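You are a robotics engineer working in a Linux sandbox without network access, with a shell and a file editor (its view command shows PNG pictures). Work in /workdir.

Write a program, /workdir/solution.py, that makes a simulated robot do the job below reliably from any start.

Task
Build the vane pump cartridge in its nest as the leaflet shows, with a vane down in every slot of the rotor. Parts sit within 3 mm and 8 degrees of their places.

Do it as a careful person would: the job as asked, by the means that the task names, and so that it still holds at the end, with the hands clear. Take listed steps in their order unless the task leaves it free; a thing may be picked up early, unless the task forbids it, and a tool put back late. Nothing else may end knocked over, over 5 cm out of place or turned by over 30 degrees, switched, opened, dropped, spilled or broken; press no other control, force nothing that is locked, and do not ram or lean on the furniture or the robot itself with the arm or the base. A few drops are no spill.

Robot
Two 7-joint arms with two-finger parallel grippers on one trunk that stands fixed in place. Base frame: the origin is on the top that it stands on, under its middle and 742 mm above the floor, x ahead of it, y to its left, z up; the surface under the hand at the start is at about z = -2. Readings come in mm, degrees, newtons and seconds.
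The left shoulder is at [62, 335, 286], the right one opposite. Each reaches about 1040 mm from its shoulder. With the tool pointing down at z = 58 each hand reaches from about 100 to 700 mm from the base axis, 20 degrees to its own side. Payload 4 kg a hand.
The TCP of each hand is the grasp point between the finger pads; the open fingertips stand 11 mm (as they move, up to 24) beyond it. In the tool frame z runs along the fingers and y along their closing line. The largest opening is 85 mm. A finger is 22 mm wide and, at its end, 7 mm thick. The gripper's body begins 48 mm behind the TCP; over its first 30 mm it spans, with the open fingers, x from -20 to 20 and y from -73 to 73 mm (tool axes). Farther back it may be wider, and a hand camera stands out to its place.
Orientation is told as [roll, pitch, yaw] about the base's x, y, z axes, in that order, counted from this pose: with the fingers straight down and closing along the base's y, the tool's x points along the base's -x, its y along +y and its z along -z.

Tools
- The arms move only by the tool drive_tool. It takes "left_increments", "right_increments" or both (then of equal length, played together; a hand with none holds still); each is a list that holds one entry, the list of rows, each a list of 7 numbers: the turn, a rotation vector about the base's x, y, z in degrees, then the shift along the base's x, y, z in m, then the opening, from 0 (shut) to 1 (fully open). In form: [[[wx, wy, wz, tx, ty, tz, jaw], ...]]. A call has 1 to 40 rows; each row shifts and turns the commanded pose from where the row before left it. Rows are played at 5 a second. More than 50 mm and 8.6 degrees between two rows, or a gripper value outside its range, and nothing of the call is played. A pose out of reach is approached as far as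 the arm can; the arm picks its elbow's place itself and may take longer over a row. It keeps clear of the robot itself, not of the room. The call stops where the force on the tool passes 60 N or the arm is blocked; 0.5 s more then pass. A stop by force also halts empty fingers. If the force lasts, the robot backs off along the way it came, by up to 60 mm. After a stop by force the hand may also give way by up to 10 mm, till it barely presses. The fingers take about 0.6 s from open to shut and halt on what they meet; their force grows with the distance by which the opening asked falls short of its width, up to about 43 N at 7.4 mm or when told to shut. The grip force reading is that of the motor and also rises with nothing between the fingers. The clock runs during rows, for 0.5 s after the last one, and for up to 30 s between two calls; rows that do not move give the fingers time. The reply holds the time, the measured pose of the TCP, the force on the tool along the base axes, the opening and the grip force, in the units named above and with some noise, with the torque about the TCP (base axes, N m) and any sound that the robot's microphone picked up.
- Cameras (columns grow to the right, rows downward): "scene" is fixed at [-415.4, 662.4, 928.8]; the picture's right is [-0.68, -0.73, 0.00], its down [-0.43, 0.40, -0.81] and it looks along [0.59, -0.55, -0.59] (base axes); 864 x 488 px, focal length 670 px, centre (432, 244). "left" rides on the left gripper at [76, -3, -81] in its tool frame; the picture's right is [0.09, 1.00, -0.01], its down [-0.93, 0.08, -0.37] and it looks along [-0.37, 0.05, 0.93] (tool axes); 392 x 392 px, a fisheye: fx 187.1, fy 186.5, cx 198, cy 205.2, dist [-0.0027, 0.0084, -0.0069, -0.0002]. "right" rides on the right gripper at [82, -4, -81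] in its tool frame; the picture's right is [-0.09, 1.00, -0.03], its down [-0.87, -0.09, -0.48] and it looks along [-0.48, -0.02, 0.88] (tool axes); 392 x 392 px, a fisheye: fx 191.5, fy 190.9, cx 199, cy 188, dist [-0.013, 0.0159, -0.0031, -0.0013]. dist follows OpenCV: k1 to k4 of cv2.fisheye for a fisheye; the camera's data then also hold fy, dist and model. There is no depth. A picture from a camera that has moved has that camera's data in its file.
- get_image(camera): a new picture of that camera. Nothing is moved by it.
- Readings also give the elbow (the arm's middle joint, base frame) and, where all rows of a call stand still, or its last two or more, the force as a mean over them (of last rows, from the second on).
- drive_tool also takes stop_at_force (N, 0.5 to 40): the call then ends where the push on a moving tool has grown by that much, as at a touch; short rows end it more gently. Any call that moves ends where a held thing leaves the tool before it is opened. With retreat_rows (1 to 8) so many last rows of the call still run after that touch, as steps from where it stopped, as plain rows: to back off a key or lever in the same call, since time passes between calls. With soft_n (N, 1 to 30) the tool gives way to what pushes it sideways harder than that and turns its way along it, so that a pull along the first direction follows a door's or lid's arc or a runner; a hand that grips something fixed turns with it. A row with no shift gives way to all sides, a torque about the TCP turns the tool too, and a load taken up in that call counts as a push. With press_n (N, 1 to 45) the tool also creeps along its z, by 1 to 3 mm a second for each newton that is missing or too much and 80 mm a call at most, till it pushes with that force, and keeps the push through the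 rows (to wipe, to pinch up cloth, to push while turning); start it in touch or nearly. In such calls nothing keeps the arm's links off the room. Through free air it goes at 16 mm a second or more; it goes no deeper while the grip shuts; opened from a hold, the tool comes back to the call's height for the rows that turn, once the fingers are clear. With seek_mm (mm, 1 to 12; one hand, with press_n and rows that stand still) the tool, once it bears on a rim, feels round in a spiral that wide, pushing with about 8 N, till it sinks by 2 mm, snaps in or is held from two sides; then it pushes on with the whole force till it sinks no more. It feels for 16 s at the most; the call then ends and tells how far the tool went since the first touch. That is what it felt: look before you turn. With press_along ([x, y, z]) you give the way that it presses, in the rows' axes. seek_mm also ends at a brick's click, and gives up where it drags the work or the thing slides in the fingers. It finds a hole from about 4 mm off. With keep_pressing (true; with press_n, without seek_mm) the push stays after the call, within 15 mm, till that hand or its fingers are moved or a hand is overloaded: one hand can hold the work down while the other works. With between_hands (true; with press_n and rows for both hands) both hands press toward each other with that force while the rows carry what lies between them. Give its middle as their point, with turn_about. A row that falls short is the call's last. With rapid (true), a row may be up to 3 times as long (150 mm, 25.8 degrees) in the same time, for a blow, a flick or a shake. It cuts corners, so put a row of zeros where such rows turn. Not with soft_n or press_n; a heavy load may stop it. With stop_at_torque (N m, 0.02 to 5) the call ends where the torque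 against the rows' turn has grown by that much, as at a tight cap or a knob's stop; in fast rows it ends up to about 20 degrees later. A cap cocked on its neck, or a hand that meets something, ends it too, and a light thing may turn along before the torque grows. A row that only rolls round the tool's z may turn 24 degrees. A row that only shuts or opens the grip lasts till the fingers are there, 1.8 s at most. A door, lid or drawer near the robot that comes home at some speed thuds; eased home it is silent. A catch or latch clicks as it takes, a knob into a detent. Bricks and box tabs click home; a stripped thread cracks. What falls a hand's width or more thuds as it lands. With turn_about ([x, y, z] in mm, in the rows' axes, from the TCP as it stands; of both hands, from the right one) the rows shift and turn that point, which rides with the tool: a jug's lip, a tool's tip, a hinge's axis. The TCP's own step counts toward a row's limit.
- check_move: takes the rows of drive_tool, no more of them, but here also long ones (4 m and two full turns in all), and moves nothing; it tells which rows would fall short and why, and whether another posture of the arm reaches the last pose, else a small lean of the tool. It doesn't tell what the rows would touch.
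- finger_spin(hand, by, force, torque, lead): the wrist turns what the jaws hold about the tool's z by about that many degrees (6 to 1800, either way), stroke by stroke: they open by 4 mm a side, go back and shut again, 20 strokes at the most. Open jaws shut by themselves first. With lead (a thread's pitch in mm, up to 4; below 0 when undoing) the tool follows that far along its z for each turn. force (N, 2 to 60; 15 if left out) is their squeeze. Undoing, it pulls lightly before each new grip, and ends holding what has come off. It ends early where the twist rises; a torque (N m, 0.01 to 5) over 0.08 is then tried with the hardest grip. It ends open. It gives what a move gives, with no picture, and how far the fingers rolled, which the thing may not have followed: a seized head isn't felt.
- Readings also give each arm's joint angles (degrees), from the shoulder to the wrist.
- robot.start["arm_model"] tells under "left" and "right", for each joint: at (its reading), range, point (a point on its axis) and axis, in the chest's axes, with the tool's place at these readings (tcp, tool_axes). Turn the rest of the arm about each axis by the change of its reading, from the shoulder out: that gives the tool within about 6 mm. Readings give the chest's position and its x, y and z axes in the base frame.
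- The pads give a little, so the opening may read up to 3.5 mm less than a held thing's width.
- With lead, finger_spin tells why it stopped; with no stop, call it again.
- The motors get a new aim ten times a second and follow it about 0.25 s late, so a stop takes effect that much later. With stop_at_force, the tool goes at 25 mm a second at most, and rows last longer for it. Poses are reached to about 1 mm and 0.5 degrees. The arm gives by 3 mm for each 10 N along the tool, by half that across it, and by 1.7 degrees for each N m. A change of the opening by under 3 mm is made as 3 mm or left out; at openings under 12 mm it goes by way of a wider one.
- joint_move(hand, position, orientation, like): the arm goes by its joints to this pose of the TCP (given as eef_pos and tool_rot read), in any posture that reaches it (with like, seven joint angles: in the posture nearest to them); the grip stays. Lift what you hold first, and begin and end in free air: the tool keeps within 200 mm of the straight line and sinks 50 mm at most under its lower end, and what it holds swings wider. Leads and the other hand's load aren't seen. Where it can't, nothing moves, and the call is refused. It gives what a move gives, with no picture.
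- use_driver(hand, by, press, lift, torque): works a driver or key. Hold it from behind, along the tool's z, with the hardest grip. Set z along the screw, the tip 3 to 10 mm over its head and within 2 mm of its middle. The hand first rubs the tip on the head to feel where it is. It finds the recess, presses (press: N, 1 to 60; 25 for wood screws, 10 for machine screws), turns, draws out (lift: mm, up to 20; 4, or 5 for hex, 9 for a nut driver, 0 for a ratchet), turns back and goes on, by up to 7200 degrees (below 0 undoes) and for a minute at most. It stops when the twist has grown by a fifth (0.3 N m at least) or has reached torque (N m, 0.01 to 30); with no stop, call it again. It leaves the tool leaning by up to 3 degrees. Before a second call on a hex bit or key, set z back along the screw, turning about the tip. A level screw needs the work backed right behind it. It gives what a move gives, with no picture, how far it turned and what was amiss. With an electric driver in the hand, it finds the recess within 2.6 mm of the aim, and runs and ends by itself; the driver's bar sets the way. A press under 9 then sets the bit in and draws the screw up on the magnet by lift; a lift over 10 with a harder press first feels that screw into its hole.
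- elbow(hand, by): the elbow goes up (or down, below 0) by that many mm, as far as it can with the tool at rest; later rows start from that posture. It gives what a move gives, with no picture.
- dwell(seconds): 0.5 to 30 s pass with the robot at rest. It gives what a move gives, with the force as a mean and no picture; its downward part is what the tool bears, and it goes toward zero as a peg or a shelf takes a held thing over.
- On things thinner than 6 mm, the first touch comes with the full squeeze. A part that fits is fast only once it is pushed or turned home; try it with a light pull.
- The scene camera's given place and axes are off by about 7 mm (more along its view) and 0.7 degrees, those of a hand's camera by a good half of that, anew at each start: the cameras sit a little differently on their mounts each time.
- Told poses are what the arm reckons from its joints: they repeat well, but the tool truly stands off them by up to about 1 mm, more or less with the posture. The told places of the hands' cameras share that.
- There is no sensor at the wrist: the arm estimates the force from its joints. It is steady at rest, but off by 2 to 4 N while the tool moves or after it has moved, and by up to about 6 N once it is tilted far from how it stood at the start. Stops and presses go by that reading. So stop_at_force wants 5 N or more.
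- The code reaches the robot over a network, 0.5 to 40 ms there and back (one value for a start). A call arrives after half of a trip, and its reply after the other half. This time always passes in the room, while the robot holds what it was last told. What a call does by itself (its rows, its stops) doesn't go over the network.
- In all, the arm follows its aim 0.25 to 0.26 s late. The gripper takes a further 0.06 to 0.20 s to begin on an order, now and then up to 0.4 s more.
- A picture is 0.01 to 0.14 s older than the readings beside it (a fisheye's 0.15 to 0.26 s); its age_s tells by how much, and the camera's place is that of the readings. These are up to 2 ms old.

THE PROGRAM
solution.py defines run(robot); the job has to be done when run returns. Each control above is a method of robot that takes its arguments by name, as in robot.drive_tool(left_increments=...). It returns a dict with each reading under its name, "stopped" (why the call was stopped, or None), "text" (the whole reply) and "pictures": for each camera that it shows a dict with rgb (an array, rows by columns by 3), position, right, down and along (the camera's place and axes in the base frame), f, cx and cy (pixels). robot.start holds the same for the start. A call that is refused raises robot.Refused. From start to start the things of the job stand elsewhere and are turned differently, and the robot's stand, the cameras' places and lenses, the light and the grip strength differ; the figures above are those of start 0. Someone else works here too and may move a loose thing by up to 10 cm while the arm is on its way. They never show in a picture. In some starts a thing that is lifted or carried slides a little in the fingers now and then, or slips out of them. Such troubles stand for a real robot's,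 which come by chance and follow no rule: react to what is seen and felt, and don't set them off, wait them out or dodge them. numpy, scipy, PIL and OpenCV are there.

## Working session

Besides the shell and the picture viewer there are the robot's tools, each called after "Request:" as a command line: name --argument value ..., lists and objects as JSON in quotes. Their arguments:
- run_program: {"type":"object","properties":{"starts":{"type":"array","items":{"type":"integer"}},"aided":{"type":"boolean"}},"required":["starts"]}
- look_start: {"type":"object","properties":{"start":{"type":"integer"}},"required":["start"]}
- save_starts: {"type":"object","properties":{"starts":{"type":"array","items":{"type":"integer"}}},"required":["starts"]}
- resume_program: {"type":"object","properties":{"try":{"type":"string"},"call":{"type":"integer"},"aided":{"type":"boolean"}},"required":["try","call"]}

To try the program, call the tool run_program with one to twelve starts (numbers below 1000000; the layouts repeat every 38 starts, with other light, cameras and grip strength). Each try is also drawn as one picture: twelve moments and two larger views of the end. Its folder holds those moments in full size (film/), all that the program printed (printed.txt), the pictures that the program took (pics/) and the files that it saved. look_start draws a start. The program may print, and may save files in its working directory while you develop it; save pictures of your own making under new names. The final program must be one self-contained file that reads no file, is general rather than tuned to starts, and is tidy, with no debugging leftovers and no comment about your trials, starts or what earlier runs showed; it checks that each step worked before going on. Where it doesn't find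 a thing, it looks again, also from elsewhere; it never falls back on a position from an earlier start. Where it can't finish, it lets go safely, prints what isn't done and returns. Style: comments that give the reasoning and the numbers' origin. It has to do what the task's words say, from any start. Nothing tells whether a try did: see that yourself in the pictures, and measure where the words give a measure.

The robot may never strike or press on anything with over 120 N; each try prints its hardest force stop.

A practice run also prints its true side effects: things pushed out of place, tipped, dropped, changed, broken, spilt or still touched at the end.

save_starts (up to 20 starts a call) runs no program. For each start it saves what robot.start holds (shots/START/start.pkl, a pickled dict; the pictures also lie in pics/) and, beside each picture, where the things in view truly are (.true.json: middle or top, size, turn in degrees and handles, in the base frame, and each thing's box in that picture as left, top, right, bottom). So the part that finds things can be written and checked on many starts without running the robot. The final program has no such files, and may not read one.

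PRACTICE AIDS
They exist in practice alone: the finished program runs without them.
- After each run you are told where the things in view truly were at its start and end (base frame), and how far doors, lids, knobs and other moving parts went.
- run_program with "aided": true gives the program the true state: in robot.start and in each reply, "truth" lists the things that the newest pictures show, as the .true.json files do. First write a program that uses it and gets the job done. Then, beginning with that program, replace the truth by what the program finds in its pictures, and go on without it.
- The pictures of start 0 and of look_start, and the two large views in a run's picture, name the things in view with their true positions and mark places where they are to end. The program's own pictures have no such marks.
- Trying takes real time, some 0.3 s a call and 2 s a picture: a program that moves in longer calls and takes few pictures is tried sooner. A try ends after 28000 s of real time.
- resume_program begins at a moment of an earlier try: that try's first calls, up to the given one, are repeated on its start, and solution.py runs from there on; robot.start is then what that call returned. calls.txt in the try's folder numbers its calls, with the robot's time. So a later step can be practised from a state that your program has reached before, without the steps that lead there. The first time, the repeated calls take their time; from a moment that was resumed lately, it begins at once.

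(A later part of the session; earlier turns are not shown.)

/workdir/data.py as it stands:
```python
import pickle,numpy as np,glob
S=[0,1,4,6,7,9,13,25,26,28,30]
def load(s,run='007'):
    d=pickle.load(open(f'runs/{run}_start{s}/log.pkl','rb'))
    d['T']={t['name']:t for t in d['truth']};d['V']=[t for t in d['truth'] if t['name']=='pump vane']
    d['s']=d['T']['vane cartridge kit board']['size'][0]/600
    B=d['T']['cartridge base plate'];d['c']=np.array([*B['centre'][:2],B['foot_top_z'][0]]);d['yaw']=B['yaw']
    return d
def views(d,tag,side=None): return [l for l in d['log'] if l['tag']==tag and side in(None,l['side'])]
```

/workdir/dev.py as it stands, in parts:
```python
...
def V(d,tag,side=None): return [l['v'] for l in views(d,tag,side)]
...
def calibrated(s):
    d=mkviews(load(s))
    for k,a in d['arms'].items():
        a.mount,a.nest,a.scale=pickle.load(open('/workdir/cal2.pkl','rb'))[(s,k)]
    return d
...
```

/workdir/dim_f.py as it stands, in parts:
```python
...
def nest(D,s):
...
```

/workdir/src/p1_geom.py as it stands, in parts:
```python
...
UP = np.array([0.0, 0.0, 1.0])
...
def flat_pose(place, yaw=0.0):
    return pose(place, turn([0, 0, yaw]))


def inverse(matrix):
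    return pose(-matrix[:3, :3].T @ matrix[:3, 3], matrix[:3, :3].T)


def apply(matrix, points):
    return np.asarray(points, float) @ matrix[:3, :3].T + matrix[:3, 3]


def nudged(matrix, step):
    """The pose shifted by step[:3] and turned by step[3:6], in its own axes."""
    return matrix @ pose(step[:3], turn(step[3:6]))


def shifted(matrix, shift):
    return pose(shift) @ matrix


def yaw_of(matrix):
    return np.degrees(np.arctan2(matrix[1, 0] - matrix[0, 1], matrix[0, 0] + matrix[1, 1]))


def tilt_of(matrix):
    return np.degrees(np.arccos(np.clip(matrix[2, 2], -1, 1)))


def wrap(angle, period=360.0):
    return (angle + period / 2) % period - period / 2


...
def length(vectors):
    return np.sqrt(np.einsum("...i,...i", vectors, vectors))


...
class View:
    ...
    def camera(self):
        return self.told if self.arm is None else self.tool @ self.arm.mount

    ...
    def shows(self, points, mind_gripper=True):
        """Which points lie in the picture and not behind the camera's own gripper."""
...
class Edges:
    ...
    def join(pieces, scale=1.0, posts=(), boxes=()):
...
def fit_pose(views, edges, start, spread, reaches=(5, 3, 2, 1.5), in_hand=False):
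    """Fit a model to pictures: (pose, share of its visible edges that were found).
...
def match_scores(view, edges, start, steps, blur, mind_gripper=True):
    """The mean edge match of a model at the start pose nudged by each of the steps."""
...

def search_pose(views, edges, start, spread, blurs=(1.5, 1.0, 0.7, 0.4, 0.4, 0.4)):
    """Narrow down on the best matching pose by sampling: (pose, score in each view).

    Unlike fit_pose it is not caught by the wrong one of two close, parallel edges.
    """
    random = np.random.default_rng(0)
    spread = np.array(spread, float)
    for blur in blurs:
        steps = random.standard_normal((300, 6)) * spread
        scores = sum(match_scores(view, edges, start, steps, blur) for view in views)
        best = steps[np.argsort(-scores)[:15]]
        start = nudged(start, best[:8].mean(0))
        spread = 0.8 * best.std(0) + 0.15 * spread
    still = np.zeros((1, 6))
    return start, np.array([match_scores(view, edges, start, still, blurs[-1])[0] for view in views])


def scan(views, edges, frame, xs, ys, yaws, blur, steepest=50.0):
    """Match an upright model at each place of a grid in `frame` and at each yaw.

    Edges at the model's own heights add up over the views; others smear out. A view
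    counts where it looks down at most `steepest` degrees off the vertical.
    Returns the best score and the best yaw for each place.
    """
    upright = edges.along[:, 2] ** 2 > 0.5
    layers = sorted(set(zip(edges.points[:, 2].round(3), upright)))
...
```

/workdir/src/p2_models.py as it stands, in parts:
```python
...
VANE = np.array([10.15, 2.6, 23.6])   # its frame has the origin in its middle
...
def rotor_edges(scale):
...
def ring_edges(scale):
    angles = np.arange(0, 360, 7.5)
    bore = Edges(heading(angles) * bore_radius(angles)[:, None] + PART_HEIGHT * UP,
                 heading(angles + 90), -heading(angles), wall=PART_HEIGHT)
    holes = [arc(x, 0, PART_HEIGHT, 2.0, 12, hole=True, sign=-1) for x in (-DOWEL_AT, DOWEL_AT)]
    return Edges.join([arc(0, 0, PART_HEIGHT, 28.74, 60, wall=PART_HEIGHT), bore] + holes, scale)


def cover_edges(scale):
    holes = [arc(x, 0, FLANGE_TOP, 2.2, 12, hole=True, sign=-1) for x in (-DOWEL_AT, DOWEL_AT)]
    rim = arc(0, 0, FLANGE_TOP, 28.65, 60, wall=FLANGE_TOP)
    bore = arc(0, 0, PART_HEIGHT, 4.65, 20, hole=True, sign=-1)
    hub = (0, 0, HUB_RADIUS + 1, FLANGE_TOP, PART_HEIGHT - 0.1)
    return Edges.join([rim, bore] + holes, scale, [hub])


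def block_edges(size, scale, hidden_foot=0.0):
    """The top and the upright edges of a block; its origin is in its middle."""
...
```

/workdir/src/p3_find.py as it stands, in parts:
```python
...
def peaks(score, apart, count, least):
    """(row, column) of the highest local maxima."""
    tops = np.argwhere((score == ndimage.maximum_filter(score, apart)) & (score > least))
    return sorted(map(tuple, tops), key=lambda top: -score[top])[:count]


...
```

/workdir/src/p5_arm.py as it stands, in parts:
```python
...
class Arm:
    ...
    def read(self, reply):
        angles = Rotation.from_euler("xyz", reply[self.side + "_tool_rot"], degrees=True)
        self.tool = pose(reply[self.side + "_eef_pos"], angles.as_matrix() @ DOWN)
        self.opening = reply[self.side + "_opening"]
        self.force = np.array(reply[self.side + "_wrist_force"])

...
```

View /workdir/v/a.png

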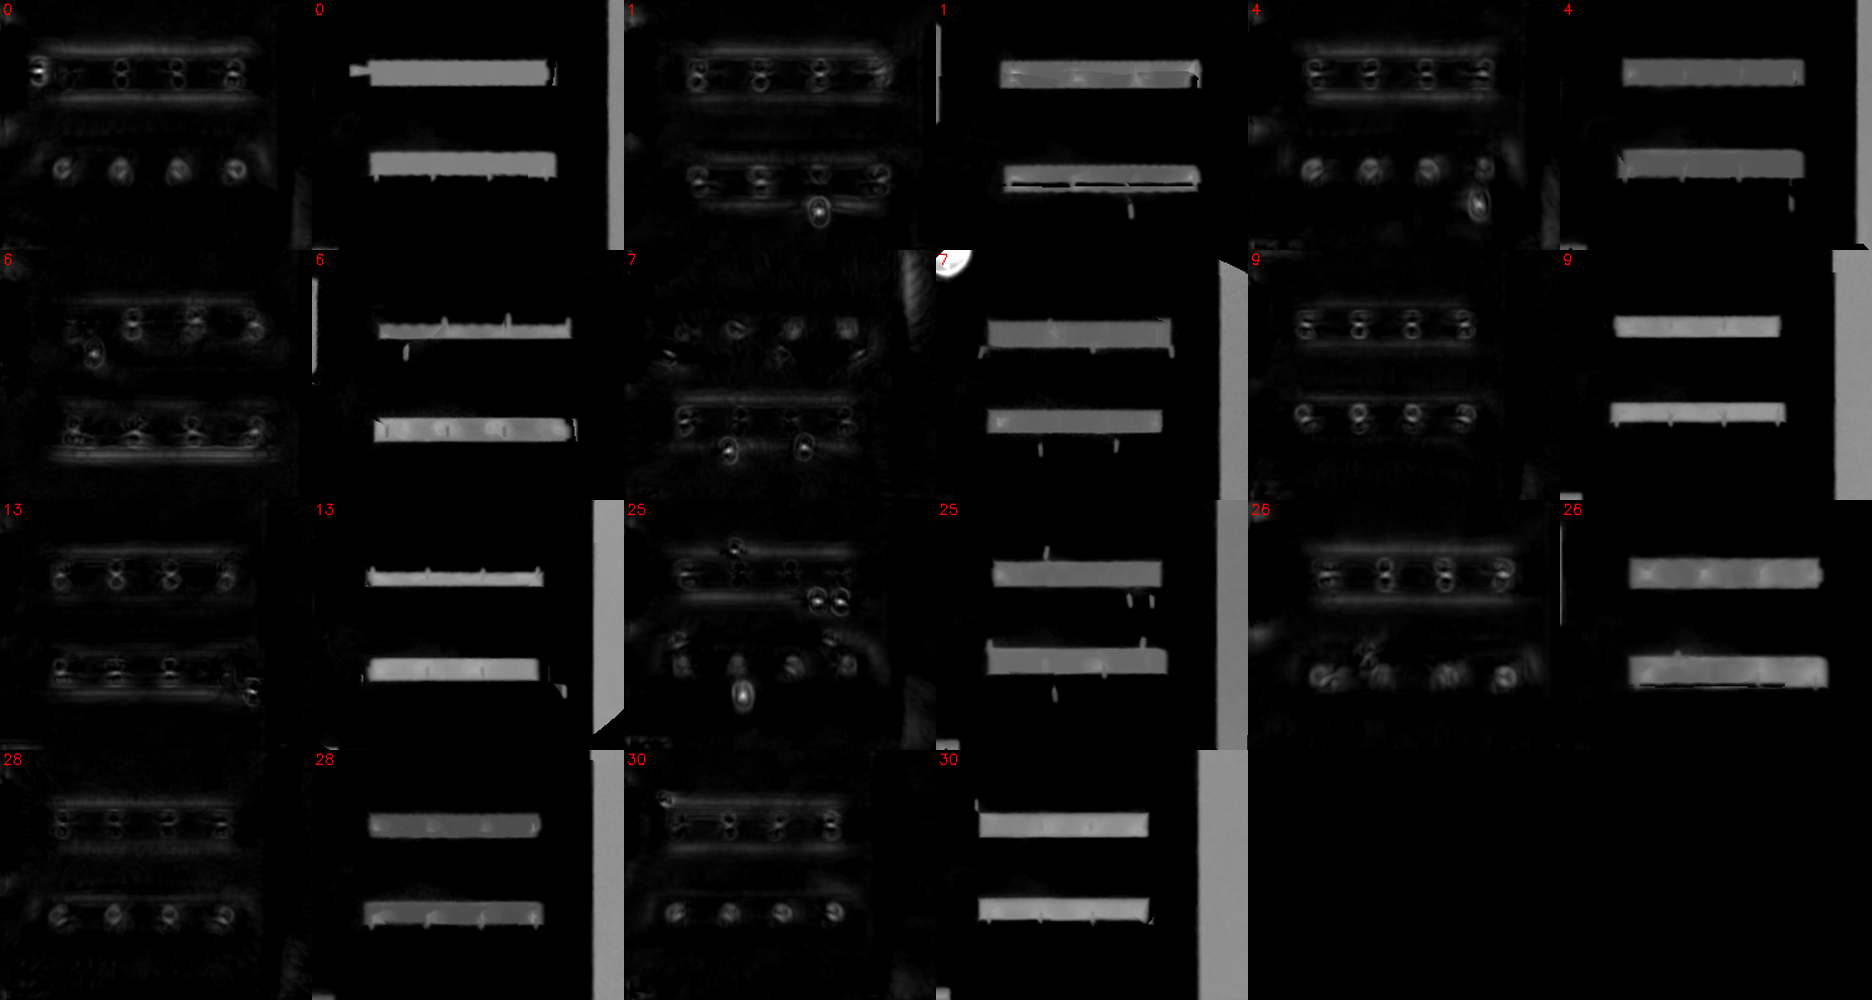

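```bash
cd /workdir && cat > t.py <<'EOF'
from dev import *
import time
for s in S:
    d=calibrated(s);vs=V(d,'vanes');a=vs[0].arm;sc=a.scale;t0=time.time()
    xs=np.arange(60,310,1.)*1;ys=np.arange(-140,60,1.)
    F=shifted(a.nest,UP*11.8*sc);E=block_edges(VANE,sc,8)
    score,yaw=scan(vs,E,F,xs,ys,np.arange(0,180,15.),0.6)
    score=score-np.maximum(ndimage.grey_opening(score,(1,19)),ndimage.grey_opening(score,(25,1)))
    T=[apply(inverse(F),t['centre']) for t in d['V']]
    out=[]
    for r,c in peaks(score,17,11,0):
        P=F@flat_pose((xs[c],ys[r],0),yaw[r,c])
        near=sorted([v for v in vs if v.shows(P[:3,3])],key=lambda v:length(v.camera[:3,3]-P[:3,3]))[:4]
        P,ss=search_pose(near,E,P,[1.5,1.5,.3,4,4,10],(1,.7,.5,.5,.5))
        dd=length(np.array(T)[:,:2]-apply(inverse(F),P[:3,3])[:2]);k=dd.argmin()
        out.append('%d/%d%s'%(score[r,c]*100,ss.mean()*100,'(%.0f,%d)'%(dd[k],wrap(yaw_of(P)-d['V'][k]['yaw'],180)) if dd[k]<5 else 'X%d'%dd[k]))
    print(s,' '.join(out),'%.1fs'%(time.time()-t0))
for s in S:
    d=calibrated(s)
    for v in V(d,'over'):
        a=v.arm;sc=a.scale;t0=time.time();xs=np.arange(-340,340,1.5);ys=np.arange(-230,170,1.5);o=[]
        for name,E,yaws in(('slotted rotor',rotor_edges(sc),np.arange(0,45,7.5)),('cam ring',ring_edges(sc),np.arange(0,180,30.)),('top port plate',cover_edges(sc),np.arange(0,180,30.))):
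            score,yaw=scan([v],E,a.nest,xs,ys,yaws,0.7)
            t=apply(inverse(a.nest),d['T'][name]['centre'])
            o.append('%s x%4d '%(name[-5:],t[0])+' '.join('%2d%s'%(score[r,c]*100,'*' if length(t[:2]-(xs[c],ys[r]))<12 else ' ') for r,c in peaks(score,21,4,0)))
        print(s,a.side[0],' | '.join(o),'%.1fs'%(time.time()-t0))
EOF
python t.py
```

```text
0 39/56(1,-1) 22/26(2,-4) 21/31(1,-4) 19/30(1,0) 14/30(1,-5) 13/29(2,0) 11/22X5 11/29(1,-3) 10/28(1,3) 6/23X17 6/31X19 3.2s
1 27/49(0,1) 24/38(1,2) 22/36(2,-8) 21/37(1,0) 20/30(2,-4) 18/37(1,3) 15/31(1,-2) 13/48(0,11) 7/24X10 6/6X69 5/15X25 2.8s
4 22/36(1,2) 19/28(1,-4) 19/29(1,-2) 16/35(1,3) 15/36(1,-4) 13/31(1,-8) 11/28(1,2) 11/22(5,3) 11/33(1,7) 10/12X29 8/22X74 2.9s
6 27/37(0,3) 26/31(1,0) 23/39(1,1) 23/42(1,-2) 19/28(1,0) 18/30(1,0) 17/33(0,3) 17/30(1,-1) 10/22X9 9/26X10 6/15X39 2.4s
7 28/50(1,0) 24/47(0,2) 21/30(2,17) 18/38(1,0) 17/30(2,-4) 14/22(2,-10) 13/36(1,-2) 13/24(0,-16) 11/29X22 10/23X75 10/20X18 3.2s
9 27/39(1,-4) 26/42(1,2) 26/33(2,-3) 26/38(1,0) 25/36(1,-1) 25/31(1,-2) 24/31(1,6) 22/42(1,-4) 5/21X18 5/29X75 5/14X23 2.9s
13 27/41(1,4) 27/45(1,1) 23/28(2,1) 22/28(2,0) 20/28(2,-1) 20/32(2,2) 20/28(1,-1) 18/27(1,12) 10/17X9 6/18X29 5/13X18 2.5s
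25 35/55(0,0) 30/47(1,-2) 28/49(0,1) 20/29(2,3) 20/53(1,2) 19/34(1,-1) 18/35(1,-1) 13/31(2,2) 13/22X11 10/21X18 8/17X24 2.8s
26 25/35(2,3) 22/41(1,3) 21/30(1,-27) 18/29(1,2) 17/36(1,2) 17/30(2,0) 14/30(1,37) 9/16X21 9/26(1,-88) 9/28X9 6/27X20 2.7s
28 22/24(1,-2) 18/32(1,-2) 17/28(1,5) 15/17(1,18) 13/26(3,0) 13/28(1,0) 7/23(1,-1) 7/28X18 7/23X78 6/25(2,7) 6/12X23 2.7s
30 27/42(0,-11) 25/42(1,-8) 19/29(1,8) 19/56(2,2) 17/28(2,-16) 13/33(1,1) 13/24(0,-12) 12/29(1,-10) 10/26X18 6/20X73 6/37X11 2.9s
0 l rotor x-216 15* 10   9   8  |  ring x -35 44* 28  27  14  | plate x-100 40* 35  27  17  0.7s
0 r rotor x-216  8   8   8*  7  |  ring x -36 44* 28  25  12  | plate x-100 40* 35  27   9  0.6s
1 l rotor x -64 33*  8   8   8  |  ring x-135 39* 23  23  12  | plate x-132 36* 34  22  15  0.6s
1 r rotor x -64 32*  8   8   8  |  ring x-135 39* 24  15  12  | plate x-131 34  23  16  15* 0.6s
4 l rotor x-235 18* 10   9   8  |  ring x -69 43* 26  25  14  | plate x-149 37* 35  27  14  0.6s
4 r rotor x-236  9   9   7   7  |  ring x -71 40* 27   9   9  | plate x-151 34  25   9   9  0.6s
6 r rotor x-272 11* 10   8   7  |  ring x-145 43* 26  25  13  | plate x -31 37* 35  26  12  0.6s
7 l rotor x-261 10   9   8   7  |  ring x -98 43* 27  25  13  | plate x  53 39* 34  26  11  0.6s
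7 r rotor x-261  9   8   8   8  |  ring x -98 43* 24  22  10  | plate x  53 38* 34  27  10  0.6s
9 l rotor x-144 23*  8   7   7  |  ring x -64 23  21  20* 10  | plate x  71 31  22* 14  12  0.6s
9 r rotor x-144 22* 10   7   7  |  ring x -64 25  22  20* 10  | plate x  71 32  23* 14  13  0.6s
13 l rotor x-229 10   8   7   6  |  ring x -25 27  25  18*  9  | plate x-135 35* 31  13  13  0.6s
13 r rotor x-228 19*  9   8   8  |  ring x -25 27  26  17* 11  | plate x-134 36* 33  13  13  0.6s
25 l rotor x-281  8   8   7   7  |  ring x-174 41* 25  25   9  | plate x -60 37* 34  27   9  0.6s
25 r rotor x-282  9   8   7   7  |  ring x-175 26  25  18* 11  | plate x -61 38* 32  14  10  0.6s
26 l rotor x-124 30*  8   7   7  |  ring x  -7 42* 24  22  10  | plate x-177 34* 31  25  14  0.6s
26 r rotor x-125 28* 10   8   7  |  ring x  -7 43* 25  24  11  | plate x-177 34* 32  24  17  0.6s
28 l rotor x-215 22*  9   8   8  |  ring x-151 43* 25  23  14  | plate x-121 37* 34  27  16  0.6s
28 r rotor x-215  9   8   7   7  |  ring x-152 35* 26  22  10  | plate x-121 34* 32  22   9  0.6s
30 l rotor x -30 25* 10   8   7  |  ring x -54 40* 28  24  10  | plate x-202 35  25  19* 12  0.6s
30 r rotor x -30 26* 10   7   7  |  ring x -54 38* 27  13   9  | plate x-202 35  25  12  11  0.6s
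```

```bash
cd /workdir && python - <<'EOF'
s=open('src/p1_geom.py').read()
a=s.index('def search_pose');b=s.index('def scan(')
s=s[:a]+'''def search_pose(views, edges, start, spread, blurs):
    """Narrow down on the best matching pose by sampling: (pose, mean score).

    Unlike fit_pose it is not caught by the wrong one of two close, parallel edges.
    """
    random = np.random.default_rng(0)
    middle, scatter = edges.points.mean(0), np.diag(np.square(spread, dtype=float))
    for blur in blurs:
        draws = random.multivariate_normal(np.zeros(6), scatter, 400)
        steps = draws.copy()  # turn about the middle of the edges, not about the origin
        steps[:, :3] += middle - Rotation.from_rotvec(draws[:, 3:], degrees=True).apply(middle)
        scores = np.mean([match_scores(view, edges, start, steps, blur) for view in views], 0)
        best = np.argsort(-scores)[:24]
        start = nudged(start, steps[best[:6]].mean(0))
        scatter = np.cov(draws[best].T) + 0.05 * scatter
    return start, scores[best[:6]].mean()


'''+s[b:]
open('src/p1_geom.py','w').write(s)
EOF
cat > t.py <<'EOF'
from dev import *
import time
def locate(views,E,sym,guess):
    span=np.arange(-60,60.1,1.0)
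    best=None
    for drop in (0,12):
        F=flat_pose(guess-drop*UP)
        score,yaw=scan(views[:1],E,F,span,span,np.arange(0,sym,sym/12),1.0)
        score[:35]=score[-35:]=0;score[:,:35]=score[:,-35:]=0
        r,c=np.unravel_index(score.argmax(),score.shape)
        if best is None or score[r,c]>best[0]: best=(score[r,c],F@flat_pose((span[c],span[r],0),yaw[r,c]))
    P=best[1]
    P,sc=search_pose(views,E,P,[1.5,1.5,6,12,12,0],(3,2.5,2,1.5,1.2,1,.7))
    steps=np.zeros((sym//2,6));steps[:,5]=np.arange(0,sym,2)
    ys=sum(match_scores(v,E,P,steps,.7) for v in views)
    P=nudged(P,steps[ys.argmax()]);far=np.abs(wrap(steps[:,5]-steps[ys.argmax(),5],sym))>12
    P,share=fit_pose(views,E,P,[3,3,3,4,4,4],(3,2,1.5))
    return P,share,sc,(ys.max()-ys[far].max())/len(views)
rng=np.random.default_rng(1)
for s in S:
    d=calibrated(s);o=[];t0=time.time()
    for name,f,sym in(('slotted rotor',rotor_edges,90),('cam ring',ring_edges,180),('top port plate',cover_edges,180)):
        vs=V(d,name)
        if len(vs)<2: continue
        a=vs[0].arm;t=d['T'][name]
        P,share,sc,m=locate(vs,f(a.scale),sym,np.array([*(t['centre'][:2]+rng.normal(0,5,2)),a.nest[2,3]]))
        o.append('%s %s y%.1f t%.1f/%d sh%.2f sc%.2f m%.3f'%(name[-5:],np.round(apply(P,12*a.scale*UP)-t['centre'],1),wrap(yaw_of(P)-t['yaw'],sym),tilt_of(P),t['tilt'],share,sc,m))
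    print(s,' | '.join(o),'%.1fs'%(time.time()-t0))
EOF
python t.py
```

```text
0 rotor [0.7 0.5 0.1] y0.4 t0.9/0 sh0.98 sc0.59 m0.085 |  ring [1.  0.8 0.7] y24.0 t1.4/0 sh0.70 sc0.68 m0.006 | plate [0.9 0.5 0.2] y0.2 t0.6/0 sh1.00 sc0.74 m0.102 1.5s
1 rotor [ 0.5 -0.5  0.7] y0.4 t0.3/0 sh0.99 sc0.72 m0.126 |  ring [ 1.2 -0.4  0.4] y-0.1 t1.3/0 sh0.88 sc0.62 m0.125 | plate [0.9 0.5 0.4] y-0.4 t0.1/0 sh1.00 sc0.67 m0.130 1.3s
4 rotor [-1.5  0.4  0.3] y-0.3 t0.5/0 sh1.00 sc0.70 m0.116 |  ring [-0.9  0.1  0.2] y0.2 t0.7/0 sh1.00 sc0.65 m0.121 | plate [-1.3  0.5  0.4] y0.3 t0.4/0 sh0.99 sc0.61 m0.123 1.3s
6 rotor [-0.9 -0.  -0.1] y0.3 t1.3/0 sh0.97 sc0.68 m0.107 |  ring [-1.  -0.2 -0.5] y-0.4 t1.3/0 sh0.97 sc0.66 m0.105 | plate [-0.7 -0.3 -0.1] y-0.5 t0.3/0 sh0.99 sc0.72 m0.118 1.3s
7 rotor [ 0.3  0.6 -0.5] y0.6 t1.4/0 sh0.92 sc0.57 m0.073 |  ring [-1.   0.2 -0.5] y-0.6 t1.2/0 sh0.97 sc0.74 m0.068 | plate [-0.   0.4 -1.7] y-0.2 t0.5/0 sh0.95 sc0.72 m0.095 1.3s
9 rotor [ 0.9 -0.4  0.9] y0.7 t0.9/0 sh0.96 sc0.65 m0.107 |  ring [-0.3 -0.1  0.3] y0.9 t15.5/15 sh1.00 sc0.61 m0.105 | plate [-0.5  0.4 -0.2] y-0.3 t20.8/22 sh0.96 sc0.63 m0.100 1.3s
13 rotor [-0.  -0.4 -0.8] y0.0 t0.5/0 sh0.99 sc0.69 m0.094 |  ring [ 1.   0.8 -0.1] y-1.0 t23.5/24 sh0.81 sc0.54 m0.059 | plate [ 0.1 -0.5 -0.6] y-0.1 t0.6/0 sh1.00 sc0.71 m0.105 1.2s
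25 rotor [-0.6  0.4 -1.8] y0.9 t2.3/0 sh0.98 sc0.60 m0.100 |  ring [-0.5  0.9 -0.8] y0.7 t0.3/0 sh0.99 sc0.63 m0.081 | plate [ 0.1  0.7 -0.7] y0.5 t0.7/0 sh1.00 sc0.69 m0.102 1.3s
26 rotor [0.8 0.7 0.4] y0.0 t0.3/0 sh0.99 sc0.71 m0.108 |  ring [-0.2 -0.2 -0.1] y0.6 t0.3/0 sh0.97 sc0.68 m0.093 | plate [ 0.1 -0.  -0.6] y-0.3 t0.5/0 sh0.99 sc0.60 m0.132 1.3s
28 rotor [-0.2  0.3  0.3] y0.4 t0.7/0 sh1.00 sc0.69 m0.117 |  ring [-0.1  0.6  0.2] y-0.3 t0.4/0 sh1.00 sc0.67 m0.110 | plate [0.6 0.5 0.3] y0.1 t0.5/0 sh0.99 sc0.62 m0.124 1.3s
30 rotor [-0.4  0.6  0.3] y0.4 t0.6/0 sh1.00 sc0.65 m0.103 |  ring [-0.3  0.9  0. ] y0.1 t0.6/0 sh0.98 sc0.69 m0.092 | plate [0.1 0.3 0. ] y1.6 t20.3/20 sh0.98 sc0.55 m0.100 1.3s
```

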